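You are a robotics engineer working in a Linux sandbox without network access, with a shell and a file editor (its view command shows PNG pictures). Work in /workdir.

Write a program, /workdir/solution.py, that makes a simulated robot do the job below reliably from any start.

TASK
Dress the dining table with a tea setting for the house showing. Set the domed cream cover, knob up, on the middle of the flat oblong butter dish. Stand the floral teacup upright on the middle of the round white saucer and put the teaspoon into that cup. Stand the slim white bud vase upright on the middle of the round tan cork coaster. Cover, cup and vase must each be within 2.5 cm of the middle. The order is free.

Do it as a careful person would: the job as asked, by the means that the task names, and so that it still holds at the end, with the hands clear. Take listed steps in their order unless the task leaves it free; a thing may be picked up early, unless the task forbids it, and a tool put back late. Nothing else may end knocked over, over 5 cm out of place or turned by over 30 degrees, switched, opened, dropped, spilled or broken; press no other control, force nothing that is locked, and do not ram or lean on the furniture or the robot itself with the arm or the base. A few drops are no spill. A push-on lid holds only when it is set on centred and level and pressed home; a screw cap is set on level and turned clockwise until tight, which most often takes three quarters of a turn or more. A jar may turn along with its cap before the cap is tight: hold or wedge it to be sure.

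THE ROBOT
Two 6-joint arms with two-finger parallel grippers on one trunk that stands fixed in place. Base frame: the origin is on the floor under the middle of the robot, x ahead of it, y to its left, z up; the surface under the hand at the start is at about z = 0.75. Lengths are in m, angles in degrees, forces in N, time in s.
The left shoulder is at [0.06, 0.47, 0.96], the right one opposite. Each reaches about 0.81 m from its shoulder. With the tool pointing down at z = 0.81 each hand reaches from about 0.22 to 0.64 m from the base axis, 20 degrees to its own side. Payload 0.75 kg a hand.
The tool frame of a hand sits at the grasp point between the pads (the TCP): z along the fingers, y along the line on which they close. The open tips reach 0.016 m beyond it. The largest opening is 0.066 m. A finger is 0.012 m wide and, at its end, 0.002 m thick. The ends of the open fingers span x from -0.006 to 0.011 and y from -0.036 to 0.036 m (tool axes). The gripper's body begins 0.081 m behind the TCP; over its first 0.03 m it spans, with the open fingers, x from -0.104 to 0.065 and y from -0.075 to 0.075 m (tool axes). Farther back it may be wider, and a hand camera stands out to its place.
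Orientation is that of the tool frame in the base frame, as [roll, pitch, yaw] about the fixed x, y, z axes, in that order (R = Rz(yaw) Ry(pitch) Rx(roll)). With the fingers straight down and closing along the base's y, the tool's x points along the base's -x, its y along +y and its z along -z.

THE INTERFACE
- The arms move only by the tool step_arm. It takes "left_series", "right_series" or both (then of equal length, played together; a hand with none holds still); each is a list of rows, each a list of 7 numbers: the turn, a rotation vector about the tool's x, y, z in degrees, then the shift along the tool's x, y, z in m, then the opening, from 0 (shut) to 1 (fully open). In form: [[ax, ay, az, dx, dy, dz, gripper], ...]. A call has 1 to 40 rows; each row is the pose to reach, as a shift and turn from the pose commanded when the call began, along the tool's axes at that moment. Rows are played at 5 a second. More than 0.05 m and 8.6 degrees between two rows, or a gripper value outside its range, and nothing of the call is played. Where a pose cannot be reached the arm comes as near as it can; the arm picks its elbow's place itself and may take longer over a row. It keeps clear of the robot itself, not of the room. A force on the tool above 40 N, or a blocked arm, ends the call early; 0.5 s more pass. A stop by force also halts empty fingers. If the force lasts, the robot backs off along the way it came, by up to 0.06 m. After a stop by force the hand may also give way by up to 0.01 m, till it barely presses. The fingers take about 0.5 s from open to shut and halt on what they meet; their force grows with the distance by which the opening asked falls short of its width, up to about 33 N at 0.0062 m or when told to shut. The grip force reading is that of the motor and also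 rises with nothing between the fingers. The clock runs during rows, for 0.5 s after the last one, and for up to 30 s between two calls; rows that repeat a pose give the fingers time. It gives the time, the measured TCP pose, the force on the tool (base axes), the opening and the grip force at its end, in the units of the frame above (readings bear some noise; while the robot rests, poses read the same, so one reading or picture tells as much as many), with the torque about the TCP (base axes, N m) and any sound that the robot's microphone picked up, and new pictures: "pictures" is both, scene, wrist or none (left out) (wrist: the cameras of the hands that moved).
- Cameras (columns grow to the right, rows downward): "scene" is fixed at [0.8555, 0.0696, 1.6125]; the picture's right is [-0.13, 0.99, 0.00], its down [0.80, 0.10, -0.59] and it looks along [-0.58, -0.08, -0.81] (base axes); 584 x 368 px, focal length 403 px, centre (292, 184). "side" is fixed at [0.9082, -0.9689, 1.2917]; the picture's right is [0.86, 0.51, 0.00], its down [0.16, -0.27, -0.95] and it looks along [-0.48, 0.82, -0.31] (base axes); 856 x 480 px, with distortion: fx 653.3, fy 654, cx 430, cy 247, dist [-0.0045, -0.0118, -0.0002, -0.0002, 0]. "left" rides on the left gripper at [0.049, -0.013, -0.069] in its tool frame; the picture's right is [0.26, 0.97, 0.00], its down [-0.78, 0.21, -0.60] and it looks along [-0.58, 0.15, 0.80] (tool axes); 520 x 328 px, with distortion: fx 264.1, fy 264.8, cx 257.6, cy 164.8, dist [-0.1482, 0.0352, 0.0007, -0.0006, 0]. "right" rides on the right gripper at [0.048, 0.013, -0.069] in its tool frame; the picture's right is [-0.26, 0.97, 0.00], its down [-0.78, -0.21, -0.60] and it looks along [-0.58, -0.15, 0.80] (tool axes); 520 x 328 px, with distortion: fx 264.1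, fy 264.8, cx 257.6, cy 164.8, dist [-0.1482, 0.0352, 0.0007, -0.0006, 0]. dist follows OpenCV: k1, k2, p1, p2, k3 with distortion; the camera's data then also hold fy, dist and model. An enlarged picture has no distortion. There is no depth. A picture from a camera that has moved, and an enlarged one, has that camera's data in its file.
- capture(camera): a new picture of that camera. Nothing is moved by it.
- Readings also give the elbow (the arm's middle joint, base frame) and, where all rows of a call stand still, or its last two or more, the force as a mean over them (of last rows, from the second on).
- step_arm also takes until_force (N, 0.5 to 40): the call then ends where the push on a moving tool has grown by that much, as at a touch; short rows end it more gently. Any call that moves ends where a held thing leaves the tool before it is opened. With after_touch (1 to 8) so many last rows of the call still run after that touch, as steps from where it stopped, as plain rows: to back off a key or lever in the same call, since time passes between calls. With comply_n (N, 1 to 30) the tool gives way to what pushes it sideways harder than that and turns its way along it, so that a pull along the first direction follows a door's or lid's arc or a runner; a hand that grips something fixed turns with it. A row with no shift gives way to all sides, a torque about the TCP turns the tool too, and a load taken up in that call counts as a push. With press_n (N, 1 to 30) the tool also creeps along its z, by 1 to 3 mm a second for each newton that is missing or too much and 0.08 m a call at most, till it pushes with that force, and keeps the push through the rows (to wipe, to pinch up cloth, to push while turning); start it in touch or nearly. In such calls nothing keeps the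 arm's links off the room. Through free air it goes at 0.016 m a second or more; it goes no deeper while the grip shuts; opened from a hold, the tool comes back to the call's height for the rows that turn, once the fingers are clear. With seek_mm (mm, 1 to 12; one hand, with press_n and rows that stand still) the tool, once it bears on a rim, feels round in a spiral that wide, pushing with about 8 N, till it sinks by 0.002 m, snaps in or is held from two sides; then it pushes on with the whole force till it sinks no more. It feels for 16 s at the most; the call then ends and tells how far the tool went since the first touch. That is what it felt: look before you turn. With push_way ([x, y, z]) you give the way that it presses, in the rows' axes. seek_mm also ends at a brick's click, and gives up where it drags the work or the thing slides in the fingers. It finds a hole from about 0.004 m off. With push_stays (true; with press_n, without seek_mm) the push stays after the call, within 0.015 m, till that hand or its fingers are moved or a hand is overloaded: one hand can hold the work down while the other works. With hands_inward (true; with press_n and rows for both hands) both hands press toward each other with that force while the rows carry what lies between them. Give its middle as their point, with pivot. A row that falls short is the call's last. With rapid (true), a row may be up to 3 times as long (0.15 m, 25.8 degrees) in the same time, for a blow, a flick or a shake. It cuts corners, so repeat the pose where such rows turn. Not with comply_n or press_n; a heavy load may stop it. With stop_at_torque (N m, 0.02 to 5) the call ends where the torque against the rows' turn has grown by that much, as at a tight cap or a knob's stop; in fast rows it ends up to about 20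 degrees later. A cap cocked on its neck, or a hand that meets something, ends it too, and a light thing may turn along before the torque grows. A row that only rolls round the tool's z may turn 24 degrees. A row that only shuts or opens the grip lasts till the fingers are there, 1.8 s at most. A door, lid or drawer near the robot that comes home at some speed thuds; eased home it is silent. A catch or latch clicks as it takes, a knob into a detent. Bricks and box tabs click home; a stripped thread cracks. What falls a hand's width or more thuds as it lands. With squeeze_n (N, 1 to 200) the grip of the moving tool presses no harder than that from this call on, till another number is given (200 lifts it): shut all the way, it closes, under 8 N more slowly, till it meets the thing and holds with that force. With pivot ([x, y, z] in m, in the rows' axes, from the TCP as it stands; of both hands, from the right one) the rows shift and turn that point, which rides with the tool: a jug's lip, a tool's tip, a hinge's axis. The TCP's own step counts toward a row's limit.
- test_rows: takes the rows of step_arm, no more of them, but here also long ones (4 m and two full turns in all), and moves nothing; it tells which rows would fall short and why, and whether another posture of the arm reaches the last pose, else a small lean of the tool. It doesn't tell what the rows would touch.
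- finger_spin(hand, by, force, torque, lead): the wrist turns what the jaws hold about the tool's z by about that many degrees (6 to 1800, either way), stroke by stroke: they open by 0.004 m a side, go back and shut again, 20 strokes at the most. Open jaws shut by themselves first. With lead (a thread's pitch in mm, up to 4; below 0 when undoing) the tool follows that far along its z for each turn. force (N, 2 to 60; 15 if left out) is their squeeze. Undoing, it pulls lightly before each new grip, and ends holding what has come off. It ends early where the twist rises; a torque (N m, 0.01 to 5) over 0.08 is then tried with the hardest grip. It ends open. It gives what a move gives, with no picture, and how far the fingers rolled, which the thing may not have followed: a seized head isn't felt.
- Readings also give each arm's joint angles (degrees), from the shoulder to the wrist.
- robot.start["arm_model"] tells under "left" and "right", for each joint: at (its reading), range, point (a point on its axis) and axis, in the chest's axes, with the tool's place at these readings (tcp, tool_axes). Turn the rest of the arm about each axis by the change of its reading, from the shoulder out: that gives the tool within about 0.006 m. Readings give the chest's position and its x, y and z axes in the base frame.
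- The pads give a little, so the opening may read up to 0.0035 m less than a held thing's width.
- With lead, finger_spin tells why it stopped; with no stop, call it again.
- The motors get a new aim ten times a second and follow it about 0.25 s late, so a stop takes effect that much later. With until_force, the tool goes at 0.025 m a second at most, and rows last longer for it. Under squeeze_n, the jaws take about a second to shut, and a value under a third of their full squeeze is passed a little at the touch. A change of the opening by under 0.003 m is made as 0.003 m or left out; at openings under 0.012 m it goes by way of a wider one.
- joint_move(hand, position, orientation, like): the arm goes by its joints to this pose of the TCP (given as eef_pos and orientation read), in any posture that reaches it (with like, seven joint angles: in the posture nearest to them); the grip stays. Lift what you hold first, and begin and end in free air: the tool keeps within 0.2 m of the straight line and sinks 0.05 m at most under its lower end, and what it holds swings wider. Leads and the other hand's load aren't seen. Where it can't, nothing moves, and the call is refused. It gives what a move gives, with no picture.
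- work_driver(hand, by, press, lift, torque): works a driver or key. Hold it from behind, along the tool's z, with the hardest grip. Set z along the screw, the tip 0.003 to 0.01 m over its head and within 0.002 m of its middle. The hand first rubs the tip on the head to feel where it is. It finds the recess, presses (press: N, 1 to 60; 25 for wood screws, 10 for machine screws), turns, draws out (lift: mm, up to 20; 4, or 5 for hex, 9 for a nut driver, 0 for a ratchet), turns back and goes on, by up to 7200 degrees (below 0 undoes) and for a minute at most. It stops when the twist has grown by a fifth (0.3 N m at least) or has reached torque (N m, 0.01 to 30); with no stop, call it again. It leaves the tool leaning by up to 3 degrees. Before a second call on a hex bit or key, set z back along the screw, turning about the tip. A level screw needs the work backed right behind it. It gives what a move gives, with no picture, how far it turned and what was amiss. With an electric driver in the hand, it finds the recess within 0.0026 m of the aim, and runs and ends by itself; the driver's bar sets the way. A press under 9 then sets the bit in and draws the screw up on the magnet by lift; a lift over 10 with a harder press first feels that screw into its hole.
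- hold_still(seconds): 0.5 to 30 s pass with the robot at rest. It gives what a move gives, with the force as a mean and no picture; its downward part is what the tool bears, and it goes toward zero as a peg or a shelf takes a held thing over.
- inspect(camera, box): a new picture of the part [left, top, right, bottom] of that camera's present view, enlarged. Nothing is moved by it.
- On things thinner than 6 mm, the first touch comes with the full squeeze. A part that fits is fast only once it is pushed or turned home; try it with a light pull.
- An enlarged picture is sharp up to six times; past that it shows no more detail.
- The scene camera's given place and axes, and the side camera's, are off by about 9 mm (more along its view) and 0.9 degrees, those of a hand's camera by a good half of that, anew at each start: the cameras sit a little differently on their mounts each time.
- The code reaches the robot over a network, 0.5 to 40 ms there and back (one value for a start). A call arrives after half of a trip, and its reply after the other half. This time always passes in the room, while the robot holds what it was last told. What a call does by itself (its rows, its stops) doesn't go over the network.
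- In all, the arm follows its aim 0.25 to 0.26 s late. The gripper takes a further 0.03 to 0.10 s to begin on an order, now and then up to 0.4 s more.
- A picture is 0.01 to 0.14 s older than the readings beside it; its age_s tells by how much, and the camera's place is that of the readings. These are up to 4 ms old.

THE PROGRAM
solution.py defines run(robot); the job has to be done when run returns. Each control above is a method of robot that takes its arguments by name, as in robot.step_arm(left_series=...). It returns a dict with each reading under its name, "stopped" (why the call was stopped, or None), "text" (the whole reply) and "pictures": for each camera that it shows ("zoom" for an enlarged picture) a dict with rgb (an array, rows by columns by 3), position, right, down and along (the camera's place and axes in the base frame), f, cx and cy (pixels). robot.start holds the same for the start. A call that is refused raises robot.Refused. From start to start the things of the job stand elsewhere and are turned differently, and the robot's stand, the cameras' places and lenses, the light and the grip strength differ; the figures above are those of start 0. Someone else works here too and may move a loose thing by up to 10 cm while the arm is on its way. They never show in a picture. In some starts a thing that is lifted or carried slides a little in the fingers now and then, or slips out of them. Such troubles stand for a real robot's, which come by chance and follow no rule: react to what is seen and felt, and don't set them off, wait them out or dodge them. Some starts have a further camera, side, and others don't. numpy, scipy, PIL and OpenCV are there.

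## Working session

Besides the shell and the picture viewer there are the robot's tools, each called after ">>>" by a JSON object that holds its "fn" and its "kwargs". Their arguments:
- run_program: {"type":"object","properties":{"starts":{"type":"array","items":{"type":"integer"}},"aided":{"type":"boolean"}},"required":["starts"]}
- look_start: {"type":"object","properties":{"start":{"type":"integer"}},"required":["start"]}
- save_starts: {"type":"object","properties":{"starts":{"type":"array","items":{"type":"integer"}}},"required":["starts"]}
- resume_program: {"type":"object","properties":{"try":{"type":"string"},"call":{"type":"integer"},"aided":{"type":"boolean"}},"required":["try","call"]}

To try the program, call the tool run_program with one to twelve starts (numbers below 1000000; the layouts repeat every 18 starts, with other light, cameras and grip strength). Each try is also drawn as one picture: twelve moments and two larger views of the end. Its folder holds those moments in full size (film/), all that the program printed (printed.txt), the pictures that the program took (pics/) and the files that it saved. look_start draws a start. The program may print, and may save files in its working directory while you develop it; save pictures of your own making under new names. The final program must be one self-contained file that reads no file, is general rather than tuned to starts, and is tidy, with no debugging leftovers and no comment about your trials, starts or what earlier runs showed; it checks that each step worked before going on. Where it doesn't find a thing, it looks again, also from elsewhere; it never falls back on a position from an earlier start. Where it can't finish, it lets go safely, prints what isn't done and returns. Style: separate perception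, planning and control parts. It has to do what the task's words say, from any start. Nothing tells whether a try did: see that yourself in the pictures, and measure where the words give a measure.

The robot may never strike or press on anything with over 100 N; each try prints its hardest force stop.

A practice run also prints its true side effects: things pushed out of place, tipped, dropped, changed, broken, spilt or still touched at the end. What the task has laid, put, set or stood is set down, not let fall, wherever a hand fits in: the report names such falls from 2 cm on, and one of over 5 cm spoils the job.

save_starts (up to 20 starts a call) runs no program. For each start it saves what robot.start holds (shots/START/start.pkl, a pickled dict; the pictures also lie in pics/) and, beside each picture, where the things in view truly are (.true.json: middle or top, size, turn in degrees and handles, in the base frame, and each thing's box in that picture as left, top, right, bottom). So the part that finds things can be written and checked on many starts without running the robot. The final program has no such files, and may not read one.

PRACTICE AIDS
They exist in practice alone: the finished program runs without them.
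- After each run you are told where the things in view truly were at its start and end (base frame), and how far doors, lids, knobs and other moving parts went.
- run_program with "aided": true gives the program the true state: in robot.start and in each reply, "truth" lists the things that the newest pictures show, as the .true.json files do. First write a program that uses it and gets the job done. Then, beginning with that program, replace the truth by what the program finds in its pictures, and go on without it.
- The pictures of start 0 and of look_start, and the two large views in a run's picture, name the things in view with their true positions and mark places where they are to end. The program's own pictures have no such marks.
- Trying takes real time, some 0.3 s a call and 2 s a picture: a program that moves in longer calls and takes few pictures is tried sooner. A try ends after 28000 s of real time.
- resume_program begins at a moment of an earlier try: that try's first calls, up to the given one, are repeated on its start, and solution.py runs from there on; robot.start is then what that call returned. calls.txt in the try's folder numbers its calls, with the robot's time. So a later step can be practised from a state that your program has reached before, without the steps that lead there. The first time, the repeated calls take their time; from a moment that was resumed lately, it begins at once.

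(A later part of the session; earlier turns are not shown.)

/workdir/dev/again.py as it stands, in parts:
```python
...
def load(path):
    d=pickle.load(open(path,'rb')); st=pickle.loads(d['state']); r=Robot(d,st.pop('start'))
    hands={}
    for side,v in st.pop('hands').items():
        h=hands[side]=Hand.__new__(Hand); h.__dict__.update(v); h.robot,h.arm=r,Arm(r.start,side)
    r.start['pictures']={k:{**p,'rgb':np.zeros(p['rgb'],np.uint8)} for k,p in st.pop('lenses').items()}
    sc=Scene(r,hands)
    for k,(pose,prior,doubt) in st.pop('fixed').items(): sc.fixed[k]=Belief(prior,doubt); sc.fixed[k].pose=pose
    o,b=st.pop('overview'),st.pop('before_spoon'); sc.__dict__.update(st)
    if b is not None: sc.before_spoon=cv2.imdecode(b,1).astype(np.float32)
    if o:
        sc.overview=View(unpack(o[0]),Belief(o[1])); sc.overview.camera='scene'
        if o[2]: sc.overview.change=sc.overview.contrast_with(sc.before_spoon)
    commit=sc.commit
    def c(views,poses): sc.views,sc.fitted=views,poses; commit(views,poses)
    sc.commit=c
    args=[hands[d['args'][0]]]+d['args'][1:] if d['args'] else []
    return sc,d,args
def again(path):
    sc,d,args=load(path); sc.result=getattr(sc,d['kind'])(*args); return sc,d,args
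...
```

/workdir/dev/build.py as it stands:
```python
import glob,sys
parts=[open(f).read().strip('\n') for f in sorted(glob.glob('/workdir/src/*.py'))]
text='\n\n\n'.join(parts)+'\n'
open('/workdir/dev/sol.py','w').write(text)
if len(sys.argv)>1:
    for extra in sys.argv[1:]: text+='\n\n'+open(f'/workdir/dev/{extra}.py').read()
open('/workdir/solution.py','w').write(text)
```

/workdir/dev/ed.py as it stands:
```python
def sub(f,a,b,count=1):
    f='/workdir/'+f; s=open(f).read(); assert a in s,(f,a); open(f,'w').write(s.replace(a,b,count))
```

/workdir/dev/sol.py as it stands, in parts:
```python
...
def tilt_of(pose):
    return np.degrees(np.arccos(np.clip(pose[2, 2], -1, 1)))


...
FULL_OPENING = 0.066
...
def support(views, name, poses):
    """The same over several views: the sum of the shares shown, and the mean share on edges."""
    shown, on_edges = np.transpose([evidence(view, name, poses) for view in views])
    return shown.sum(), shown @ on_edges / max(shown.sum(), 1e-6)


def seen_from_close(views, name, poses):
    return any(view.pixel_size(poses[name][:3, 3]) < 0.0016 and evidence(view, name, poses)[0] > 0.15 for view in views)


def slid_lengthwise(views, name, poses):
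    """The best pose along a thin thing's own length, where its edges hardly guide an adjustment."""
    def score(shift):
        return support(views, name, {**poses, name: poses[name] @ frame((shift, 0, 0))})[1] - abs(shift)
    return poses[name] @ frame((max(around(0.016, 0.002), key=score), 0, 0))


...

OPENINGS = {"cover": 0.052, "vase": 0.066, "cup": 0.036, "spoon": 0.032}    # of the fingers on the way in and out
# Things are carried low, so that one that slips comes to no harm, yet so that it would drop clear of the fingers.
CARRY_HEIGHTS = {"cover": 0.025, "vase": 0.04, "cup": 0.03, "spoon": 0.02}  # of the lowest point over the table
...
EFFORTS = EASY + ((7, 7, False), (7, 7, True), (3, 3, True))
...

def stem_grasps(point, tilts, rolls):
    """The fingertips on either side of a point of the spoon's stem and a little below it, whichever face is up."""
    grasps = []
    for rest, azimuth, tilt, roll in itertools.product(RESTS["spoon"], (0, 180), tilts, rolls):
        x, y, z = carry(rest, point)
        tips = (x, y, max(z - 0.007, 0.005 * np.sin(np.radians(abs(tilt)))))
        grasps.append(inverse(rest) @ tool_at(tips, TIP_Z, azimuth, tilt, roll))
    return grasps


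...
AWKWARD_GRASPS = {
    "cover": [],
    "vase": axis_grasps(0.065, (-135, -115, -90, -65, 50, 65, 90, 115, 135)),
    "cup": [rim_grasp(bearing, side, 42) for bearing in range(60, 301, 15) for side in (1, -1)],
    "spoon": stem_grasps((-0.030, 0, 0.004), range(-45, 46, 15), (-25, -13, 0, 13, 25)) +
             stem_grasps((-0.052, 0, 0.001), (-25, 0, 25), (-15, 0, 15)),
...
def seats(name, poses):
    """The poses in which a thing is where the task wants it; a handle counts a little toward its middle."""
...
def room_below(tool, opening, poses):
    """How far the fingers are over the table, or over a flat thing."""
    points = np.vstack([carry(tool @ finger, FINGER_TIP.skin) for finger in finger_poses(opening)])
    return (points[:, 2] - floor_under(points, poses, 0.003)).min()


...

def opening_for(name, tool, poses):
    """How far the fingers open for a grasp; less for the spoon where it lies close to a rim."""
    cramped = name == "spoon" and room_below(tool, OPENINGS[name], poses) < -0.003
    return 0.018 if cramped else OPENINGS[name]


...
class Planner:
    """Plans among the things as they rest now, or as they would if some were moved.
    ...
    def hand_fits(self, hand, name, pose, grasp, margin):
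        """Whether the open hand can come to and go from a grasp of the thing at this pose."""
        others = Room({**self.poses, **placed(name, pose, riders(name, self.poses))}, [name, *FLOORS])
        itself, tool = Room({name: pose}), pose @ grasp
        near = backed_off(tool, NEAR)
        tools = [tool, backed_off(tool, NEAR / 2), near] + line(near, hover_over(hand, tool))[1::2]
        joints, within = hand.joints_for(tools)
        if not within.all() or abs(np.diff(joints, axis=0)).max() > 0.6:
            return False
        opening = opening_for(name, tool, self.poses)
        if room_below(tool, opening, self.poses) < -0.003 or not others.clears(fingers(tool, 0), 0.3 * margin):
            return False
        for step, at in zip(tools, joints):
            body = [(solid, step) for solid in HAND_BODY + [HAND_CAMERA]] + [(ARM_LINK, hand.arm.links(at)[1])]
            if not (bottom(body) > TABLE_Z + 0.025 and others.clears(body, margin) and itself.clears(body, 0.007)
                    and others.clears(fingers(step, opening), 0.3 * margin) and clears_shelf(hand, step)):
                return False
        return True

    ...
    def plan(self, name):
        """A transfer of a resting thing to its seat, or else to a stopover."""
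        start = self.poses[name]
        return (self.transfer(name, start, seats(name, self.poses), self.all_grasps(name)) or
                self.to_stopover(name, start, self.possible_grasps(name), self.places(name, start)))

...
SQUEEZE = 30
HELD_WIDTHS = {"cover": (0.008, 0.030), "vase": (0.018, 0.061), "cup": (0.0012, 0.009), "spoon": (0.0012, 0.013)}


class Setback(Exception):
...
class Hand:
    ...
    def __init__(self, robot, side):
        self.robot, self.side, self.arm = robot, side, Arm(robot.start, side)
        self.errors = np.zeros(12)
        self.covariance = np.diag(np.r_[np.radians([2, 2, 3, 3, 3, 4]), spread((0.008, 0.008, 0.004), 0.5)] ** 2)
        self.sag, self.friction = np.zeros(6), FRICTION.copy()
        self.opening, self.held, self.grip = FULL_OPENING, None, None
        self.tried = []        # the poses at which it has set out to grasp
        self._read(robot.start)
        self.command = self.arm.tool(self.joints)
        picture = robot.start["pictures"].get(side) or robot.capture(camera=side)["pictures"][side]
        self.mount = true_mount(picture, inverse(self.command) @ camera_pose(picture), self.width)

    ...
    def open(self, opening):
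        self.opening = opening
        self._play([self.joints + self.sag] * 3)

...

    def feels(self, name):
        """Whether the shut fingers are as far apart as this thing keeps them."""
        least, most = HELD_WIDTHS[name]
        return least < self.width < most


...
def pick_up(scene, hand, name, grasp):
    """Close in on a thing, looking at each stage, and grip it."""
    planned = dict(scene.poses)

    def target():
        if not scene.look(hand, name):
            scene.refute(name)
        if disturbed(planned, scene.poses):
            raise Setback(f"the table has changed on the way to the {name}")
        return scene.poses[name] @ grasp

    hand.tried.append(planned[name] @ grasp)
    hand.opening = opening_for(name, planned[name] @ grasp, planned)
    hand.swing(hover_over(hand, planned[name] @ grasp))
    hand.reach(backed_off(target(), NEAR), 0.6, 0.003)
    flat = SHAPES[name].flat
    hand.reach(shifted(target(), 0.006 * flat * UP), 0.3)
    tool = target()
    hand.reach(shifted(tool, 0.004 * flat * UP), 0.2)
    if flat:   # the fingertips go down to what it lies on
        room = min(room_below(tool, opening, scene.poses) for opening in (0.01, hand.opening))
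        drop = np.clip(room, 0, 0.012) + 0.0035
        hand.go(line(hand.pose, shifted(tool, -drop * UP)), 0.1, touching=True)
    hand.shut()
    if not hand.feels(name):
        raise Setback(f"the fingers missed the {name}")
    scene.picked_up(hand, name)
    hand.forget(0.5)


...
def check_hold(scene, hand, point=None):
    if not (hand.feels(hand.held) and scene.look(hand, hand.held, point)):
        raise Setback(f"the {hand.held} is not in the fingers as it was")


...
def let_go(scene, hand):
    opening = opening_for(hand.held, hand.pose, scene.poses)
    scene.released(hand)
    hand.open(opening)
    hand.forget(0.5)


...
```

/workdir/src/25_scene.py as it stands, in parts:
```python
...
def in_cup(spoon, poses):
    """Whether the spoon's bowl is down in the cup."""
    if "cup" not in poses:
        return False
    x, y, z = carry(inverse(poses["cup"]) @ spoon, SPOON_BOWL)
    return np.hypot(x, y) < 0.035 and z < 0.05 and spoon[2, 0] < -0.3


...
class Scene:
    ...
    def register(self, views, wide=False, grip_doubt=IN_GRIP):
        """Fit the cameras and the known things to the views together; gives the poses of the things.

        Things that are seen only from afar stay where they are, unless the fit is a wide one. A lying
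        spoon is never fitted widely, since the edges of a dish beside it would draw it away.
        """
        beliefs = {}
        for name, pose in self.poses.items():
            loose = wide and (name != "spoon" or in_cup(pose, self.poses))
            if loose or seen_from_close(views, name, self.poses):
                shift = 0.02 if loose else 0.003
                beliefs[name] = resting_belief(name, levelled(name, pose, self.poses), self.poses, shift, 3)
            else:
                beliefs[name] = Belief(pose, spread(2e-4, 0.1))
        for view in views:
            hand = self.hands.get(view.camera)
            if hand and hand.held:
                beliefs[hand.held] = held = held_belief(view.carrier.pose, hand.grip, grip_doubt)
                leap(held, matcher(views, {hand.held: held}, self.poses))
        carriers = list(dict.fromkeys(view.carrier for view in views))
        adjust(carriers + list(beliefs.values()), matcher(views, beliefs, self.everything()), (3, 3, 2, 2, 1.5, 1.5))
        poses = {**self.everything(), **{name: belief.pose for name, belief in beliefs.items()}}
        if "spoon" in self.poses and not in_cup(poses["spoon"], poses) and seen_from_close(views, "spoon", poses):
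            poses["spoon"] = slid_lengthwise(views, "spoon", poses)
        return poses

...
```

```bash
cd /workdir && export OMP_NUM_THREADS=1 && python3 - <<'E'
import sys; sys.path.insert(0,'dev')
from ed import sub
sub('dev/again.py',"    commit=sc.commit\n","    if not any(kw['camera']=='side' for _,kw,_ in d['calls']): sc.fixed.pop('side',None)\n    commit=sc.commit\n")
E
time timeout 570 python3 dev/t_spoon_survey.py new 025 026; python3 - <<'E'
import pickle,numpy as np
A={r['p']:r for r in pickle.load(open('/tmp/ss_base.pkl','rb'))}; B={r['p']:r for r in pickle.load(open('/tmp/ss_new.pkl','rb'))}
for p in A:
    a,b=A[p],B[p]
    if b['e'] is None or abs(np.linalg.norm(a['e'])-np.linalg.norm(b['e']))>1.5 or b['t']>a['t']+2.5: print(p,a['b'].round(1),a['e'].round(1),None if b['e'] is None else b['e'].round(1),round(a['t'],1),round(b['t'],1),a['tilt'])
E
```

```text
missing []
82 before [ 1.   3.7 16.5] after [  1.1   2.6 425.3] >6: 3 cpu 5.556600258743902 ['026/155:37=2->425', '026/155:41=10->12', '026/155:40=16->10', '025/5:22=6->6', '025/33:53=4->5']
025/16:17 [0.  0.9 0.2] [2.2 0.1 0.2] [0.1 0.1 0.1] 4.9 4.8 0
025/16:30 [0.2 0.  0.2] [-1.  -0.5  0.2] [ 0.  -0.5  0.2] 2.0 4.5 0
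025/2:17 [ 1.3 -2.5  0.2] [0.7 0.2 0.2] [ 1.2 -1.5  0.2] 2.0 4.8 0
025/5:22 [6.  0.  0.2] [ 3.3 -0.   0.2] [5.5 0.  0.2] 4.6 4.7 0
025/5:35 [ 1.  -0.2  0.2] [4.1 0.2 0.2] [ 0.9 -0.5  0.2] 4.6 4.3 0
026/152:09 [4.5 1.1 0.2] [0.7 0.1 0.2] [3.7 0.9 0.2] 2.3 2.3 0
026/155:09 [-0.8 -0.   0.2] [0.9 0.  0.2] [ 0.1 -0.   0.1] 2.4 5.1 0
026/155:17 [1.6 0.  0.2] [1.5 0.  0.2] [ 1.6 -0.1  0.1] 1.9 4.8 0
026/155:35 [0.2 0.1 0.3] [-10.2  10.4   0.4] [0.1 0.6 0.3] 7.5 7.3 13
026/155:37 [-0.3  1.9 -0.8] [-13.3   8.    0.1] [ 8.500e+01 -4.167e+02  2.000e-01] 6.6 71.4 13
026/155:39 [1.4 1.7 0.1] [-12.   10.7   0.5] [1.8 3.3 0.2] 7.6 7.1 13
026/155:41 [-9.1  5.  -0.7] [-11.8   9.9   0. ] [-10.3   5.9  -0.8] 6.6 6.6 13
026/155:43 [ 0.  -0.1 -0.1] [-11.9  11.    0.3] [ 0.   0.3 -0.1] 7.2 6.6 13
real	4m5.003s
user	7m35.542s
sys	0m1.976s
```

```bash
cd /workdir && export OMP_NUM_THREADS=1 && cp /tmp/src_v7/25_scene.py src/25_scene.py && python3 - <<'E'
import sys; sys.path.insert(0,'dev')
from ed import sub
sub('src/25_scene.py','''        if "spoon" in self.poses and not in_cup(poses["spoon"], poses) and seen_from_close(views, "spoon", poses):
            poses["spoon"] = slid_lengthwise(views, "spoon", poses)
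''','''        if "spoon" in self.poses and not in_cup(poses["spoon"], poses):
            if seen_from_close(views, "spoon", poses):
                poses["spoon"] = slid_lengthwise(views, "spoon", poses)
            if shift > 0.01:   # the edge of a dish beside it may have drawn it away
                poses = max(poses, {**poses, "spoon": self.poses["spoon"]},
                            key=lambda trial: support(views, "spoon", trial)[1])
''')
E
python3 dev/build.py x_debug; cat > /tmp/cmp.py <<'E'
import pickle,numpy as np,sys
A={r['p']:r for r in pickle.load(open('/tmp/ss_base.pkl','rb'))}; B={r['p']:r for r in pickle.load(open(f'/tmp/ss_{sys.argv[1]}.pkl','rb'))}
for p in B:
    a,b=A[p],B[p]
    if b['e'] is None or abs(np.linalg.norm(a['e'])-np.linalg.norm(b['e']))>1.5 or b['t']>a['t']+2.5: print(p,a['b'].round(1),a['e'].round(1),None if b['e'] is None else b['e'].round(1),round(a['t'],1),round(b['t'],1),a['tilt'])
E
time timeout 570 python3 dev/t_spoon_survey.py B 025 026; python3 /tmp/cmp.py B
```

```text
missing []
82 before [ 1.   3.7 16.5] after [ 1.   2.9 15.3] >6: 2 cpu 4.545535755439024 ['026/155:41=10->15', '026/155:40=16->11', '026/155:39=2->5', '025/5:35=1->4']
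025/16:17 [0.  0.9 0.2] [2.2 0.1 0.2] [0.2 0.  0.2] 4.9 4.9 0
025/33:53 [-2.3  3.5  0.2] [-2.7  2.8  0.2] [-0.6  1.5  0.2] 7.1 7.0 18
026/155:35 [0.2 0.1 0.3] [-10.2  10.4   0.4] [ 0.  -0.   0.3] 7.5 7.0 13
026/155:37 [-0.3  1.9 -0.8] [-13.3   8.    0.1] [-1.   1.6 -0.8] 6.6 7.2 13
026/155:39 [1.4 1.7 0.1] [-12.   10.7   0.5] [1.  4.4 0.7] 7.6 7.0 13
026/155:43 [ 0.  -0.1 -0.1] [-11.9  11.    0.3] [-0.6 -0.4 -0.1] 7.2 6.9 13
real	3m10.362s
user	6m12.544s
sys	0m1.929s
```

```bash
cd /workdir && export OMP_NUM_THREADS=1 && python3 - <<'E'
import sys; sys.path.insert(0,'dev')
from ed import sub
P='src/35_planning.py'
sub(P,'''OPENINGS = {"cover": 0.052, "vase": 0.066, "cup": 0.036, "spoon": 0.032}    # of the fingers on the way in and out
''','''# How far the fingers open on the way in and out; "bowl" is that of the spoon.
OPENINGS = {"cover": 0.052, "vase": 0.066, "cup": 0.036, "spoon": 0.032, "bowl": 0.044}
''')
sub(P,'''def stem_grasps(point, tilts, rolls):
    """The fingertips on either side of a point of the spoon's stem and a little below it, whichever face is up."""''','''def spoon_grasps(point, tilts, rolls):
    """The fingertips on either side of a point of the spoon and a little below it, whichever face is up."""''')
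sub(P,'stem_grasps(','spoon_grasps(',5)
sub(P,'''             spoon_grasps((-0.052, 0, 0.001), (-25, 0, 25), (-15, 0, 15)),
}
''','''             spoon_grasps((-0.052, 0, 0.001), (-25, 0, 25), (-15, 0, 15)) +
             spoon_grasps((0.046, 0, 0.008), (-30, -15, 0, 15, 30), (-10, 0, 10)),
}


def part_of(name, grasp):
    """What the fingers take with this grasp."""
    return "bowl" if name == "spoon" and grasp[0, 3] > 0.025 else name
''')
sub(P,'''def opening_for(name, tool, poses):
    """How far the fingers open for a grasp; less for the spoon where it lies close to a rim."""
    cramped = name == "spoon" and room_below(tool, OPENINGS[name], poses) < -0.003
    return 0.018 if cramped else OPENINGS[name]
''','''def opening_for(part, tool, poses):
    """How far the fingers open for a grasp; less for the spoon's stem where it lies close to a rim."""
    cramped = part == "spoon" and room_below(tool, OPENINGS[part], poses) < -0.003
    return 0.018 if cramped else OPENINGS[part]
''')
sub(P,'opening = opening_for(name, tool, self.poses)','opening = opening_for(part_of(name, grasp), tool, self.poses)')
C='src/40_control.py'
sub(C,'''HELD_WIDTHS = {"cover": (0.008, 0.030), "vase": (0.018, 0.061), "cup": (0.0012, 0.009), "spoon": (0.0012, 0.013)}
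''','''HELD_WIDTHS = {"cover": (0.008, 0.030), "vase": (0.018, 0.061), "cup": (0.0012, 0.009),
               "spoon": (0.0012, 0.013), "bowl": (0.018, 0.032)}
''')
sub(C,'''        self.opening, self.held, self.grip = FULL_OPENING, None, None
''','''        self.opening, self.held, self.grip, self.part = FULL_OPENING, None, None, None
''')
sub(C,'''    def feels(self, name):
        """Whether the shut fingers are as far apart as this thing keeps them."""
        least, most = HELD_WIDTHS[name]
''','''    def has_hold(self):
        """Whether the shut fingers are as far apart as the part that they took keeps them."""
        least, most = HELD_WIDTHS[self.part]
''')
T='src/50_task.py'
sub(T,'''    hand.opening = opening_for(name, planned[name] @ grasp, planned)
''','''    hand.part = part_of(name, grasp)
    hand.opening = opening_for(hand.part, planned[name] @ grasp, planned)
''')
sub(T,'hand.feels(name)','hand.has_hold()',5)
sub(T,'hand.feels(hand.held)','hand.has_hold()')
sub(T,'opening_for(hand.held, hand.pose','opening_for(hand.part, hand.pose')
E
grep -n "feels\|opening_for\|stem_grasps" src/*.py dev/*.py | grep -v dev/sol.py; python3 dev/build.py x_debug; cat > /tmp/t155.py <<'E'
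import sys; sys.path.insert(0,'/workdir/dev')
from again import *
for n in (27,35,36,37,39,42,43):
    sc,d,args=again(f'/workdir/runs/026_start155/state{n}.pkl')
    for e in EFFORTS:
        t=time.process_time(); p=Planner(sc,*e).plan('spoon')
        if p: print(n,e,p[0].side,part_of('spoon',p[1]),np.round(p[1][:3,3]*1e3),'tilt',round(180-tilt_of(p[1])),'goal',np.round(p[2][:3,3]*1e3),round(time.process_time()-t,1)); break
    else: print(n,'none')
# can a bowl grasp reach a seat?
pl=Planner(sc,3,3,True); G=np.array([g for g in AWKWARD_GRASPS['spoon'] if part_of('spoon',g)=='bowl']); print(len(G),len(AWKWARD_GRASPS['spoon']))
print([sum(pl.hand_fits(h,'spoon',s,g,0.012) for s in seats('spoon',sc.poses)[::3] for g in G) for h in sc.hands.values()])
E
python3 /tmp/t155.py
```

```text
src/35_planning.py:117:def opening_for(part, tool, poses):
src/35_planning.py:208:        opening = opening_for(part_of(name, grasp), tool, self.poses)
src/50_task.py:48:    hand.opening = opening_for(hand.part, planned[name] @ grasp, planned)
src/50_task.py:113:    opening = opening_for(hand.part, hand.pose, scene.poses)
27 (7, 7, True) right bowl [53.  0. 16.] tilt 15 goal [ 375. -100.  750.] 2.3
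35 (7, 7, True) right bowl [53.  0. 16.] tilt 15 goal [ 375. -100.  750.] 2.3
36 (7, 7, True) right bowl [43. -3. 17.] tilt 10 goal [ 375. -100.  750.] 2.3
37 (7, 7, True) right bowl [47. -0. 18.] tilt 15 goal [ 375. -100.  750.] 2.1
39 (7, 7, True) right bowl [47. -0. 18.] tilt 15 goal [ 375. -100.  750.] 2.4
42 (7, 7, True) right bowl [53.  0. 16.] tilt 15 goal [ 400. -100.  750.] 2.2
43 (7, 7, True) right bowl [53.  0. 16.] tilt 15 goal [ 400. -100.  750.] 2.1
60 236
[0, 0]
```

```bash
cd /workdir && sed -n 130,142p runs/026_start155/calls.txt | cut -c1-160
```

```text
130 233.6 s capture
131 233.6 s capture
132 238.5 s step_arm
133 240.4 s step_arm
134 241.5 s step_arm
135 244.2 s step_arm
136 249.9 s step_arm
137 250.0 s capture
138 250.0 s capture
139 250.0 s capture
140 251.5 s capture
141 260.7 s inspect
142 266.9 s step_arm
```

>>> {"fn": "resume_program", "kwargs": {"try": "026_start155", "call": 137, "aided": true}}

```text
start 155: the program ran to its end; ended at 513 s after 146 calls; force stops 1, the hardest at 40 N; side effects: none; picture: runs/027_start155/film.png
truly, at the start (base frame, m): butter dish lid middle [0.562, 0.286, 0.787], turned 90.0 degrees; butter dish top [0.59, -0.02, 0.756], turned 90.0 degrees; floral teacup middle [0.332, 0.23, 0.783], turned 0.0 degrees; saucer top [0.338, 0.027, 0.755], turned 65.0 degrees; teaspoon middle [0.42, -0.1, 0.757], turned 0.0 degrees; bud vase middle [0.508, -0.289, 0.825], turned 77.0 degrees; coaster top [0.379, -0.3, 0.756], turned -12.0 degrees; coaster middle [0.379, -0.3, 0.753], turned -12.0 degrees; gold-rimmed saucer middle [0.338, 0.027, 0.759], turned 65.0 degrees; butter dish middle [0.59, -0.02, 0.758], turned 90.0 degrees
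truly, at the end (base frame, m): butter dish lid middle [0.592, -0.019, 0.794], turned 91.0 degrees; butter dish top [0.59, -0.02, 0.756], turned 90.0 degrees; floral teacup middle [0.35, 0.027, 0.788], turned -3.0 degrees; saucer top [0.338, 0.027, 0.755], turned 65.0 degrees; teaspoon middle [0.343, 0.057, 0.81], turned -99.0 degrees; bud vase middle [0.378, -0.301, 0.831], turned 77.0 degrees; coaster top [0.379, -0.3, 0.756], turned -12.0 degrees; coaster middle [0.379, -0.3, 0.753], turned -12.0 degrees
the right arm did not finish a move: stopped in row 7 (right hand): the force on the tool passed its limit at 40 N (the readings are from after the stop); the commanded pose is now the measured one
the spoon is not in the fingers as it was
the spoon has slipped from the fingers
done: set the cover on the butter dish
done: stand the cup on the saucer
done: put the spoon into the cup
done: stand the vase on the coaster
end: cover 2 cup 2 spoon 31 vase 1
looks 26 cpu 102
```

```bash
cd /workdir && cut -c1-200 runs/027_start155/log.txt | head -90
```

```text
[5 250s] find dish spots 45 -> [607. -12. 750.] 0.79 cpu 1.4
[5 250s] find saucer spots 45 -> [356.  36. 750.] 0.76 cpu 0.3
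[5 250s] find cover spots 45 -> [609. -10. 759.] 0.88 cpu 1.5
[5 250s] find vase spots 45 -> [ 525. -281.  750.] 0.90 cpu 0.3
[6 250s] find cup spots 45 -> [355.  38. 755.] 0.81 cpu 2.0
[6 250s] find coaster spots 45 -> [ 397. -291.  750.] 0.90 cpu 0.3
[7 250s] find spoon spots 45 -> [331. -49. 750.] 0.62 cpu 18.0
[8 250s] find spoon spots 4 -> None 0.00 cpu 2.0
[9 250s] find spoon spots 4 -> None 0.00 cpu 2.0
[10 250s] find spoon spots 4 -> None 0.00 cpu 2.1
[11 250s] find spoon spots 4 -> None 0.00 cpu 2.0
[12 250s] find spoon spots 4 -> None 0.00 cpu 2.1
[13 250s] find spoon spots 4 -> None 0.00 cpu 2.0
[14 250s] find spoon spots 4 -> None 0.00 cpu 2.1
[15 250s] find spoon spots 4 -> None 0.00 cpu 2.1
[15 250s] LOOK 1 dis:95/96/98 sau:98/98/88 cov:86/93/94 vas:88/79/91 cup:80/72/76 coa:90/90/98 spo:64/48/65
[15 250s]     left corr [ 5.1  3.4  0.3  1.8 -1.7  1.6] w 66.0
[15 250s]     right corr [ 7.4  2.7 -4.6 -0.4 -1.3 -1.6] w 66.0
[15 250s]     err [8.2 5.6 0. ] cup[-8.9 13.4  0.6] spo[ 0.6 -0.1 -0.1]t13
[15 250s] plan spoon none cpu 0.2
[15 250s] plan spoon none cpu 0.2
[15 250s] plan spoon none cpu 0.2
[15 250s] plan vase right goal [ 388. -295.  756.] tilt 0 q [28. 68. 98.  0. 61. -4.] cpu 0.0
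[18 298s] LOOK 2 dis:96/- sau:97/- cov:86/- vas:89/99 cup:78/- coa:91/- spo:66/-
[18 298s]     right corr [ 2.5  0.3  4.5 -0.7  0.4 -0.1] w 66.0
[18 298s]     err [ 7.5  5.6 -0. ] cup[-8.2 13.4  0.6] spo[ 1.3 -0.1 -0.1]t13
[20 302s] reach miss [ 0.8 -0.3  2.5  0.2 -0.4  0. ] cpu 0.0
[22 302s] LOOK 3 dis:96/- sau:98/- cov:86/- vas:89/99 cup:78/- coa:91/- spo:66/-
[22 302s]     right corr [0.2 0.2 0.2 0.  0.  0. ] w 66.0
[22 302s]     err [ 7.5  5.7 -0. ] cup[-8.2 13.3  0.6] spo[ 1.3 -0.2 -0.1]t13
[24 307s] reach miss [ 0.4  0.   0.2 -0.1  0.1 -0. ] cpu 0.0
[26 307s] LOOK 4 dis:96/- sau:98/- cov:86/- vas:86/96 cup:78/- coa:91/- spo:65/-
[26 307s]     right corr [ 0.5  0.2 -0.6 -0.   0.1 -0.1] w 66.0
[26 307s]     err [7.5 5.8 0. ] cup[-8.2 13.3  0.6] spo[ 1.3 -0.3 -0.1]t13
[26 307s] reach miss [ 0.   0.1  0.8 -0.1  0.   0.2] cpu 0.0
[27 310s] shut width 27.8 z 880.3 tips 114.3 sag [-0.   1.3  0.2  0.3 -0.1 -0.2] cpu 0.0
[27 310s] pick_up ok cpu 2.8
[28 312s] MOVED vase [0.508, -0.289, 0.825] -> [0.505, -0.29, 0.859] yaw 77.0 77.0 tilt 1
[28 312s] reach miss [ 2.1  1.2  6.   0.3 -0.7 -0.1] cpu 0.0
[30 312s] LOOK 5 dis:96/- sau:98/- cov:86/- cup:79/- coa:91/- spo:63/- vas:91/93
[30 312s]     right corr [-0.1  0.7 -0.4 -0.  -0.  -0. ] w 27.8 grip [ 0.  -0.2 -0.5] [-0.   0.1 -0.1] tilt 0.6
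[30 312s]     err [ 7.5  5.8 -0. ] cup[-8.2 13.3  0.6] spo[ 1.3 -0.3 -0.1]t13 vas[ 0.7  0.4 -0.2]t1
[30 312s] safest_path heights 4 4 4 4 4 4 4 4 4 4 cpu 0.3
[33 319s] find coaster spots 4 -> [ 389. -293.  750.] 0.74 cpu 0.3
[33 319s] LOOK 6 dis:-/- sau:-/- cov:-/- cup:90/- coa:62/99 spo:67/61 vas:95/92
[33 319s]     right corr [-0.3 -1.1 -1.1  0.3 -0.4 -0. ] w 27.8 grip [ 0.  -0.1 -0. ] [-0.1 -0.1  0. ] tilt 1.3
[33 319s]     err [ 7.5  5.7 -0. ] cup[-8.1 13.9 -0.1] spo[ 3.1 -1.  -0.1]t13 vas[ 0.4 -1.  -2.4]t1
[35 323s] reach miss [-0.3 -0.2 -0.8 -0.1  0.   0. ] cpu 0.0
[37 323s] LOOK 7 dis:-/- sau:-/- cov:-/- cup:91/- coa:71/95 spo:65/60 vas:96/93
[37 323s]     right corr [-0.2 -1.  -1.1  0.  -0.   0.1] w 27.8 grip [-0.1  0.   0.3] [-0.   0.   0.1] tilt 0.2
[37 323s]     err [ 7.3  5.7 -0. ] cup[-7.4 14.4 -0.1] spo[ 1.3  1.2 -0.3]t13 vas[ 0.3 -1.7 -2.4]t1
[37 323s] bring ok cpu 2.3
[38 326s] reach miss [ 0.1  0.4  0.3 -0.1  0.   0.1] cpu 0.0
[40 328s] open width 65.9 z 884.3 cpu 0.0
[42 328s] LOOK 8 dis:-/97 sau:-/- cov:-/87 cup:89/- coa:76/98 spo:79/- vas:92/93
[42 328s]     right corr [ 0.1 -0.2  0.9 -0.1 -0.1 -0. ] w 65.9
[42 328s]     err [ 7.5  4.7 -0. ] cup[-7.5 15.4  0. ] spo[1.8 2.9 0.1]t13
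[42 328s] set_down ok cpu 0.7
[42 328s] deliver ok cpu 3.9
[48 335s] find spoon spots 4 -> [330. -49. 750.] 0.63 cpu 2.4
[48 335s] LOOK 9 dis:95/96/97 sau:98/97/91 cov:86/91/93 cup:80/72/76 coa:88/84/95 spo:56/37/61 vas:84/76/81
[48 335s]     left corr [ 0.3 -0.3  0.2  0.1 -0.1 -0.1] w 66.0
[48 335s]     right corr [-0.7  1.   1.5  0.5 -0.1  0. ] w 65.9
[48 335s]     err [8.  6.6 0. ] cup[-8.2 12.9  0.4] spo[1.  4.2 0.3]t13
[48 335s] plan spoon none cpu 0.1
[48 335s] plan spoon none cpu 0.1
[48 335s] plan spoon none cpu 0.1
[48 335s] plan spoon none cpu 0.1
[48 335s] plan spoon right goal [ 375. -100.  750.] tilt 10 q [  43.   41.   83.    5.   41. -112.] cpu 1.5
[55 346s] find spoon spots 4 -> [336. -49. 751.] 0.50 cpu 2.1
[55 346s] LOOK 10 dis:96/- sau:98/86 cov:87/- cup:76/86 coa:91/- spo:62/60 vas:84/-
[55 346s]     right corr [ 0.9  0.3 -3.1  0.2 -0.4 -0.1] w 43.9
[55 346s]     err [ 8.1  6.6 -0. ] cup[-8.5 13.5 -0.1] spo[ 1.3  2.8 -0. ]t13
[56 353s] reach miss [-0.   0.9  0.7  0.1  0.  -0.1] cpu 0.0
[59 353s] find spoon spots 4 -> [ 376. -120.  750.] 0.41 cpu 2.3
[59 353s] LOOK 11 dis:96/- sau:98/94 cov:87/- cup:80/85 coa:89/- spo:58/65 vas:84/-
[59 353s]     right corr [ 0.9  0.7  0.5 -0.4 -0.2  0. ] w 43.9
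[59 353s]     err [ 8.   6.6 -0. ] cup[-8.7 13.6  0.4] spo[ 1.1  2.3 -0.9]t13
[62 361s] reach miss [-0.2  0.6  0.8  0.2 -0.  -0.1] cpu 0.0
[64 361s] find spoon spots 4 -> None 0.00 cpu 2.4
[64 361s] LOOK 12 dis:96/- sau:98/91 cov:87/- cup:80/- coa:89/- spo:62/66 vas:84/-
[64 361s]     right corr [ 1.  -1.   1.3 -0.4  0.3  0.2] w 43.9
[64 361s]     err [ 7.8  6.6 -0. ] cup[-8.5 13.6  0.4] spo[-0.9  4.2 -1.7]t13
[69 372s] reach miss [-3.1  1.4 -2.9 -0.2  0.4 -0.1] cpu 0.0
[70 374s] STOPPED stopped in row 7 (right hand): the force on the tool passed its limit at 40 N (the readings are from after the stop); the commanded pose is now the measured one | time: 373.8 left_ee
[70 374s] SETBACK in pick_up the right arm did not finish a move: stopped in row 7 (right hand): the force on the tool passed its limit at 40 N (the readings are from after the stop); the commanded po
[76 383s] find spoon spots 4 -> [330. -49. 750.] 0.62 cpu 2.4
[76 383s] LOOK 13 dis:96/96/98 sau:98/96/90 cov:87/90/93 cup:80/74/76 coa:87/84/92 spo:62/45/73 vas:85/71/82
[76 383s]     left corr [-0.1 -0.1 -0.1  0.  -0.   0. ] w 66.0
[76 383s]     right corr [-1.4  0.5  1.4  0.5  0.4 -0.2] w 65.9
```

```bash
cd /workdir && cut -c1-190 runs/027_start155/log.txt | sed -n '91,170p' | grep -v "corr\|plan spoon none"
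```

```text
[76 383s]     err [ 8.2  6.7 -0. ] cup[-8.5 13.3  0.5] spo[ 0.2 -1.1 -0.2]t13
[76 383s] plan spoon right goal [ 400. -100.  750.] tilt 30 q [31. 22. 49. 27. 81. 51.] cpu 1.6
[80 396s] find spoon spots 4 -> [ 292. -164.  750.] 0.40 cpu 1.7
[80 396s] LOOK 14 dis:96/- sau:98/98 cov:86/- cup:80/- coa:89/- spo:65/74 vas:81/-
[80 396s]     err [8.4 6.7 0. ] cup[-8.6 13.3  0.5] spo[ 0.  -1.1  0.1]t13
[83 404s] reach miss [-0.8 -0.7  1.4 -0.   0.1  0.1] cpu 0.0
[85 404s] LOOK 15 dis:96/- sau:98/95 cov:88/- cup:79/- coa:-/- spo:66/85 vas:-/-
[85 404s]     err [8.7 6.7 0. ] cup[-9.  13.3  0.5] spo[ 0.2 -1.1  0. ]t13
[88 410s] reach miss [0.3 0.8 0.2 0.2 0.1 0.1] cpu 0.0
[90 410s] LOOK 16 dis:96/- sau:98/97 cov:86/- cup:78/- coa:-/- spo:52/87 vas:-/-
[90 410s]     err [8.7 6.7 0. ] cup[-8.9 13.3  0.5] spo[ 0.9 -0.7  0.1]t13
[94 416s] reach miss [ 0.1 -0.8  0.7 -0.2 -0.1  0.3] cpu 0.0
[96 420s] shut width 26.9 z 765.3 tips 0.5 sag [-0.1  0.7  0.2 -0.2  0.   0. ] cpu 0.0
[96 420s] pick_up ok cpu 3.7
[97 422s] MOVED spoon [0.321, -0.054, 0.757] -> [0.319, -0.06, 0.761] yaw -30.0 -30.0 tilt 13
[98 423s] MOVED spoon [0.319, -0.06, 0.761] -> [0.318, -0.061, 0.777] yaw -30.0 -30.0 tilt 13
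[98 423s] reach miss [ 0.9  0.8  1.1  0.1 -0.  -0.2] cpu 0.0
[100 423s] LOOK 17 dis:96/- sau:98/99 cov:88/- cup:79/- coa:-/- vas:-/- spo:76/88
[100 423s]     err [ 8.7  6.7 -0. ] cup[-8.9 13.3  0.5] spo[ 0.5 -1.5 -0.1]t13
[100 423s] safest_path heights 2 2 2 2 2 2 2 cpu 0.5
[101 427s] SETBACK in check_hold the spoon is not in the fingers as it was
[101 427s] SETBACK in bring the spoon is not in the fingers as it was
[102 429s] shut width 4.3 z 791.0 tips 26.0 sag [-0.2  0.6  0.1 -0.1  0.1  0.1] cpu 0.0
[102 429s] SETBACK in deliver the spoon has slipped from the fingers
[103 430s] open width 34.3 z 791.1 cpu 0.0
[109 440s] find spoon spots 4 -> [ 396. -101.  750.] 0.82 cpu 6.6
[109 440s] LOOK 18 dis:96/96/97 sau:98/96/90 cov:69/77/71 cup:81/72/79 coa:86/85/96 vas:86/72/82 spo:72/35/82
[109 440s]     err [ 8.7  6.7 -0. ] cov[-0.5  6.1 -0.2] cup[-8.4 12.1  0.4] spo[ 2.  -1.5  0.2]t5
[109 440s] plan spoon right goal [350.  72. 809.] tilt 35 q [ 58.  37.  63.  26.  35. -43.] cpu 0.1
[112 454s] LOOK 19 dis:96/98 sau:98/88 cov:72/45 cup:78/78 coa:87/- vas:85/- spo:71/94
[112 454s]     err [8.9 7.1 0. ] cov[-0.3  8.2  0.4] cup[-7.3 13.   0.2] spo[ 3.3 -4.   0.2]t5
[114 460s] reach miss [0.6 0.2 1.2 0.1 0.1 0. ] cpu 0.0
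[116 460s] LOOK 20 dis:96/- sau:98/99 cov:73/- cup:82/85 coa:88/- vas:85/- spo:73/95
[116 460s]     err [8.7 7.1 0. ] cov[-0.1  8.2  0.4] cup[-8.1 12.2  0.4] spo[ 1.5 -1.5  0.2]t5
[118 464s] reach miss [ 0.   0.4 -0.1  0.1 -0.1  0.1] cpu 0.0
[120 464s] LOOK 21 dis:96/- sau:98/97 cov:73/- cup:80/- coa:88/- vas:83/- spo:67/92
[120 464s]     err [8.9 7.1 0. ] cov[-0.3  8.3  0.4] cup[-8.3 12.2  0.4] spo[ 2.1 -1.4  0.2]t5
[122 468s] reach miss [-0.3  0.  -0.   0.   0.1  0. ] cpu 0.0
[124 471s] shut width 6.8 z 764.9 tips -1.2 sag [-0.   0.   0.2  0.3  0.  -0.1] cpu 0.0
[124 471s] pick_up ok cpu 2.2
[125 473s] MOVED spoon [0.385, -0.106, 0.757] -> [0.382, -0.109, 0.77] yaw -42.0 -43.0 tilt 3
[126 475s] MOVED spoon [0.382, -0.109, 0.77] -> [0.384, -0.106, 0.776] yaw -43.0 -43.0 tilt 4
[126 475s] reach miss [ 0.2 -0.3  1.5 -0.1 -0.1  0.1] cpu 0.0
[128 475s] LOOK 22 dis:96/- sau:98/- cov:74/- cup:82/- coa:88/- vas:84/- spo:68/98
[128 475s]     err [ 8.9  7.2 -0. ] cov[-0.4  8.2  0.4] cup[-8.4 12.2  0.4] spo[ 1.4  0.1 -0.6]t4
[128 475s] safest_path heights 2 2 2 2 2 2 2 2 2 2 4 5 6 8 9 9 9 9 cpu 0.9
[131 484s] LOOK 23 dis:-/- sau:92/- cov:-/- cup:85/- coa:94/- vas:-/- spo:76/97
[131 484s]     err [ 9.3  8.1 -0. ] cov[-0.7  7.3  0.4] cup[-8.4 10.8  0.1] spo[1.  0.  2.2]t46
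[133 489s] reach miss [-0.9 -0.8 -1.6 -0.3  0.4  0.1] cpu 0.0
[135 489s] LOOK 24 dis:-/- sau:92/- cov:-/- cup:84/83 coa:95/- vas:-/- spo:70/97
[135 489s]     err [ 8.7  7.6 -0. ] cov[-0.1  7.7  0.4] cup[-7.8 11.1  0.3] coa[ 3.   1.6 -0. ] spo[0.  0.  1.7]t46
[135 489s] bring ok cpu 2.8
[136 492s] reach miss [ 0.8 -0.6 -0.2 -0.2 -0.1 -0.2] cpu 0.0
[138 495s] open width 31.8 z 842.2 cpu 0.0
[140 495s] LOOK 25 dis:-/- sau:93/- cov:-/- cup:77/89 coa:94/- vas:-/- spo:72/98
[140 495s]     err [ 8.8  9.4 -0. ] sau[ 0.4 -3.9 -1.2] cov[-0.2  6.   0.4] cup[-8.2 10.5  0.1] spo[0.  0.8 4.1]t48
[140 495s] set_down ok cpu 0.6
[140 495s] deliver ok cpu 4.5
[146 505s] find spoon spots 4 -> [353.  69. 805.] 0.77 cpu 6.3
[146 505s] LOOK 26 dis:96/95/97 sau:98/96/89 cov:73/76/74 cup:80/72/74 coa:89/85/96 vas:84/70/82 spo:65/39/86
[146 505s]     err [ 8.9  7.  -0. ] cov[-1.1  8.   0.5] cup[-8.8 13.3  0.5] spo[ 0.7  0.4 -1.1]t48
```

```bash
cd /workdir && export OMP_NUM_THREADS=1 && (python3 dev/t_looks.py B survey 025_start0 025_start5 025_start9 026 027 > /tmp/survB.txt 2>&1 &) ; sleep 5; python3 - <<'E'
import sys; sys.path.insert(0,'dev')
from ed import sub
sub('src/25_scene.py','''        if "spoon" in self.poses and not in_cup(poses["spoon"], poses):
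            if seen_from_close(views, "spoon", poses):
                poses["spoon"] = slid_lengthwise(views, "spoon", poses)
            if shift > 0.01:   # the edge of a dish beside it may have drawn it away
                poses = max(poses, {**poses, "spoon": self.poses["spoon"]},
                            key=lambda trial: support(views, "spoon", trial)[1])
''','''        if "spoon" in self.poses and not in_cup(poses["spoon"], poses) and seen_from_close(views, "spoon", poses):
            poses["spoon"] = slid_lengthwise(views, "spoon", poses)
        if shift > 0.01:   # the edges of a neighbour may have drawn a thing away
            for name, former in self.poses.items():
                poses = max(poses, {**poses, name: former}, key=lambda trial: support(views, name, trial)[1])
''')
E
sleep 560; cat /tmp/survB.txt
```

```text
dish 108 err med/90/max [0.9 1.5 1.8] >6: 0 tilt [0. 0. 0.] false 108 cpu 9.5 []
saucer 109 err med/90/max [1.4 2.  2.7] >6: 0 tilt [0. 0. 0.] false 109 cpu 9.6 []
cover 110 err med/90/max [1.1 3.4 8.1] >6: 3 tilt [0.6 2.4 5.6] false 110 cpu 9.9 ['7/155:26=8', '7/155:18=6', '6/155:43=6']
vase 110 err med/90/max [0.8 1.8 3.1] >6: 0 tilt [0.  0.4 1.3] false 110 cpu 9.9 []
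cup 110 err med/90/max [ 1.2  2.9 21.8] >6: 8 tilt [0.2 0.7 1. ] false 110 cpu 9.9 ['6/161:36=22', '6/161:28=21', '6/161:20=21', '7/155:01=16', '7/155:26=16', '7/155:13=16']
coaster 110 err med/90/max [0.9 1.8 3.5] >6: 0 tilt [0. 0. 0.] false 110 cpu 9.9 []
spoon 110 err med/90/max [ 1.6  5.5 15.3] >6: 11 tilt [ 0.  12.3 18. ] false 110 cpu 9.9 ['6/155:41=15', '6/148:33=11', '6/155:40=11', '5/0:44=9', '6/148:25=8', '5/9:52=8']
missing []
```

```bash
cd /workdir && export OMP_NUM_THREADS=1 && python3 dev/build.py x_debug && (python3 dev/t_looks.py C survey 025_start0 025_start5 025_start9 026 027 > /tmp/survC.txt 2>&1 &) ; grep -n "cup" runs/026_start161/log.txt | grep "find\|err" | cut -c1-150 | head -30; sleep 570; cat /tmp/survC.txt
```

```text
5:[6 9s] find cup spots 45 -> [ 359. -202.  760.] 0.66 cpu 2.5
7:[6 9s] find cup spots 45 -> [ 373. -181.  765.] 0.44 cpu 1.9
9:[7 9s] find cup spots 45 -> [395. 212. 750.] 0.79 cpu 6.8
63:[54 114s] find cup spots 4 -> [469. 267. 750.] 0.28 cpu 0.9
69:[63 122s] find cup spots 4 -> [353. 169. 750.] 0.81 cpu 2.5
73:[63 122s]     err [-5.3 -8.7  0. ] cov[ 0.3  5.8 -0.3] cup[-15.3 -13.3   0. ]
77:[66 134s]     err [-5.4 -8.7 -0. ] cov[ 0.3  5.8 -0.3] cup[-15.4 -13.7  -0. ]
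81:[70 139s]     err [-5.4 -8.7  0. ] cov[ 0.3  5.8 -0.3] cup[-15.5 -13.9   0. ]
85:[74 143s]     err [-5.4 -8.7  0. ] cov[ 0.4  5.8 -0.3] cup[-15.9 -14.4   0. ]
94:[79 149s]     err [-5.4 -8.7  0. ] cov[ 0.4  5.7 -0.3] cup[-15.5 -17.3   0.4]t2
98:[82 157s]     err [-5.3 -8.6  0. ] cup[-15.9 -12.9   0.2]t1
102:[85 159s]     err [-5.7 -8.7 -0. ] cov[-0.9 -2.6  1.3] cup[-16.7 -11.1  -0.1]
108:[91 166s]     err [-5.8 -8.7  0. ] cov[-2.  -2.3 -0.5] cup[-16.7 -11.2   0.4]
115:[97 176s]     err [-5.1 -7.4  0. ] cov[ 0.7  5.1 -0.4] cup[-16.8 -12.4   0.7]
120:[102 188s]     err [-5.9 -8.   0. ] cov[ 1.4  5.7 -0.4] cup[-17.4 -11.9   0.5]
125:[108 195s]     err [-5.9 -7.3 -0. ] cov[ 1.4  5.  -0.4] cup[-17.4 -12.6   0.5]
129:[111 201s]     err [-5.9 -7.3  0. ] cov[ 1.4  5.  -0.3] cup[-17.4 -12.6   0.5]
138:[119 212s]     err [-5.8 -7.3 -0. ] cov[ 1.3  5.  -0.3] cup[-17.4 -12.6   0.4] spo[ 1.1 -0.8 -1.6]t2
142:[122 221s]     err [-5.8 -7.7 -0. ] coa[-3.  -1.2  0. ] cov[ 1.3  5.4 -0.3] cup[-17.5 -13.1  -0.5] spo[ 5.8  1.4 -0.6]t43
146:[126 226s]     err [-5.8 -7.3 -0. ] coa[-4.4 -4.4  0. ] cov[ 1.3  5.  -0.3] cup[-17.7 -13.4  -0.2] spo[5.1 1.1 1.2]t45
152:[131 232s]     err [-5.8 -7.1 -0. ] coa[-4.4 -4.6 -0. ] cov[ 1.3  4.8 -0.3] cup[-18.3 -13.7   0.3] spo[0.1 2.1 1.9]t50
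158:[136 242s]     err [-5.9 -6.6 -0. ] cov[ 1.9  5.2 -0. ] cup[-16.7 -12.5   0.7] spo[ 0.2  2.4 -0.2]t50
162:[139 250s]     err [-5.9 -6.3 -0. ] cov[ 1.9  4.9 -0. ] cup[-16.7 -12.7   0.7] spo[ 0.2  2.1 -0.2]t50
166:[143 253s]     err [-5.9 -6.  -0. ] cov[ 1.9  4.7 -0. ] cup[-16.7 -13.    0.7] spo[ 0.2  1.8 -0.2]t50
170:[150 262s]     err [-5.9 -5.5 -0. ] cov[ 1.9  4.1 -0. ] cup[-16.7 -13.6   0.7] spo[ 0.2  1.3 -0.2]t50
179:[156 270s]     err [-5.9 -5.5 -0. ] cov[ 1.9  4.1 -0. ] cup[-16.7 -13.5   0.7] spo[ 0.2  1.3 -0.2]t50
183:[159 279s]     err [-5.5 -6.2 -0. ] cov[2.4 4.  0. ] cup[-17.7 -13.7  -0.3] spo[-2.3  0.5  1.6]t50 vas[ 0.   0.  -0.4]t3
187:[163 283s]     err [-5.5 -6.9 -0. ] cov[2.4 4.5 0. ] cup[-18.1 -13.2  -0.3] spo[-2.6  0.3  1.8]t50 vas[ 0.   0.  -1.1]t1
193:[169 290s]     err [-5.8 -7.2 -0. ] cov[2.7 4.7 0.1] cup[-18.4 -13.4  -0.2] spo[-1.4 -0.2  1. ]t50
199:[174 300s]     err [-6.  -5.8  0. ] cov[1.3 5.1 0.2] cup[-17.3 -13.2   0.6] spo[-1.5  2.8  0.6]t50
```

```bash
cd /workdir && sleep 45; cat /tmp/survC.txt; sed -n 60,90p runs/026_start161/log.txt | grep "LOOK\|MOVED\|plan" | cut -c1-170
```

```text
dish 108 err med/90/max [0.9 1.4 1.8] >6: 0 tilt [0. 0. 0.] false 108 cpu 10.1 []
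saucer 109 err med/90/max [1.4 2.  2.7] >6: 0 tilt [0. 0. 0.] false 109 cpu 10.3 []
cover 110 err med/90/max [1.1 2.2 8. ] >6: 1 tilt [0.4 1.8 5.6] false 110 cpu 10.6 ['7/155:26=8']
vase 110 err med/90/max [0.8 1.8 3.1] >6: 0 tilt [0.  0.4 1.4] false 110 cpu 10.6 []
cup 110 err med/90/max [ 1.2  3.1 22.1] >6: 9 tilt [0.2 0.8 1.1] false 110 cpu 10.6 ['6/161:36=22', '6/161:28=21', '6/161:12=20', '6/161:20=20', '7/155:26=16', '7/155:13=16']
coaster 110 err med/90/max [0.9 1.9 3.5] >6: 0 tilt [0. 0. 0.] false 110 cpu 10.6 []
spoon 109 err med/90/max [ 1.5  4.9 15.4] >6: 7 tilt [ 0. 12. 18.] false 109 cpu 10.3 ['6/155:41=15', '6/148:33=11', '6/155:40=11', '5/0:44=8', '6/148:25=7', '6/151:44=7']
missing [('027_start155:01', ['spoon'])]
[51 113s] MOVED cup [0.414, 0.224, 0.783] -> [0.371, 0.176, 0.783] yaw 0.0 -1.0 tilt 0
[54 114s] LOOK 11 dis:97/- sau:97/- vas:88/- coa:83/- spo:63/- cov:78/-
[63 122s] LOOK 12 dis:98/97/94/93 sau:96/97/97/95 vas:88/84/90/89 coa:85/68/96/85 spo:62/71/72/73 cov:78/81/79/88 cup:76/83/83/88
[63 122s] plan cup left goal [336. -77. 755.] tilt 10 q [-58.  30.  50.  -7.  63. -56.] cpu 0.1
[66 134s] LOOK 13 dis:98/- sau:96/- vas:88/- coa:85/- spo:62/- cov:78/- cup:76/95
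[70 139s] LOOK 14 dis:98/- sau:96/- vas:88/- coa:85/- spo:62/- cov:78/- cup:70/97
[74 143s] LOOK 15 dis:98/- sau:96/- vas:87/- coa:86/- spo:62/- cov:78/- cup:68/93
[76 147s] MOVED cup [0.371, 0.176, 0.783] -> [0.375, 0.178, 0.784] yaw -1.0 4.0 tilt 2
[77 149s] MOVED cup [0.375, 0.178, 0.784] -> [0.374, 0.18, 0.807] yaw 4.0 4.0 tilt 2
```

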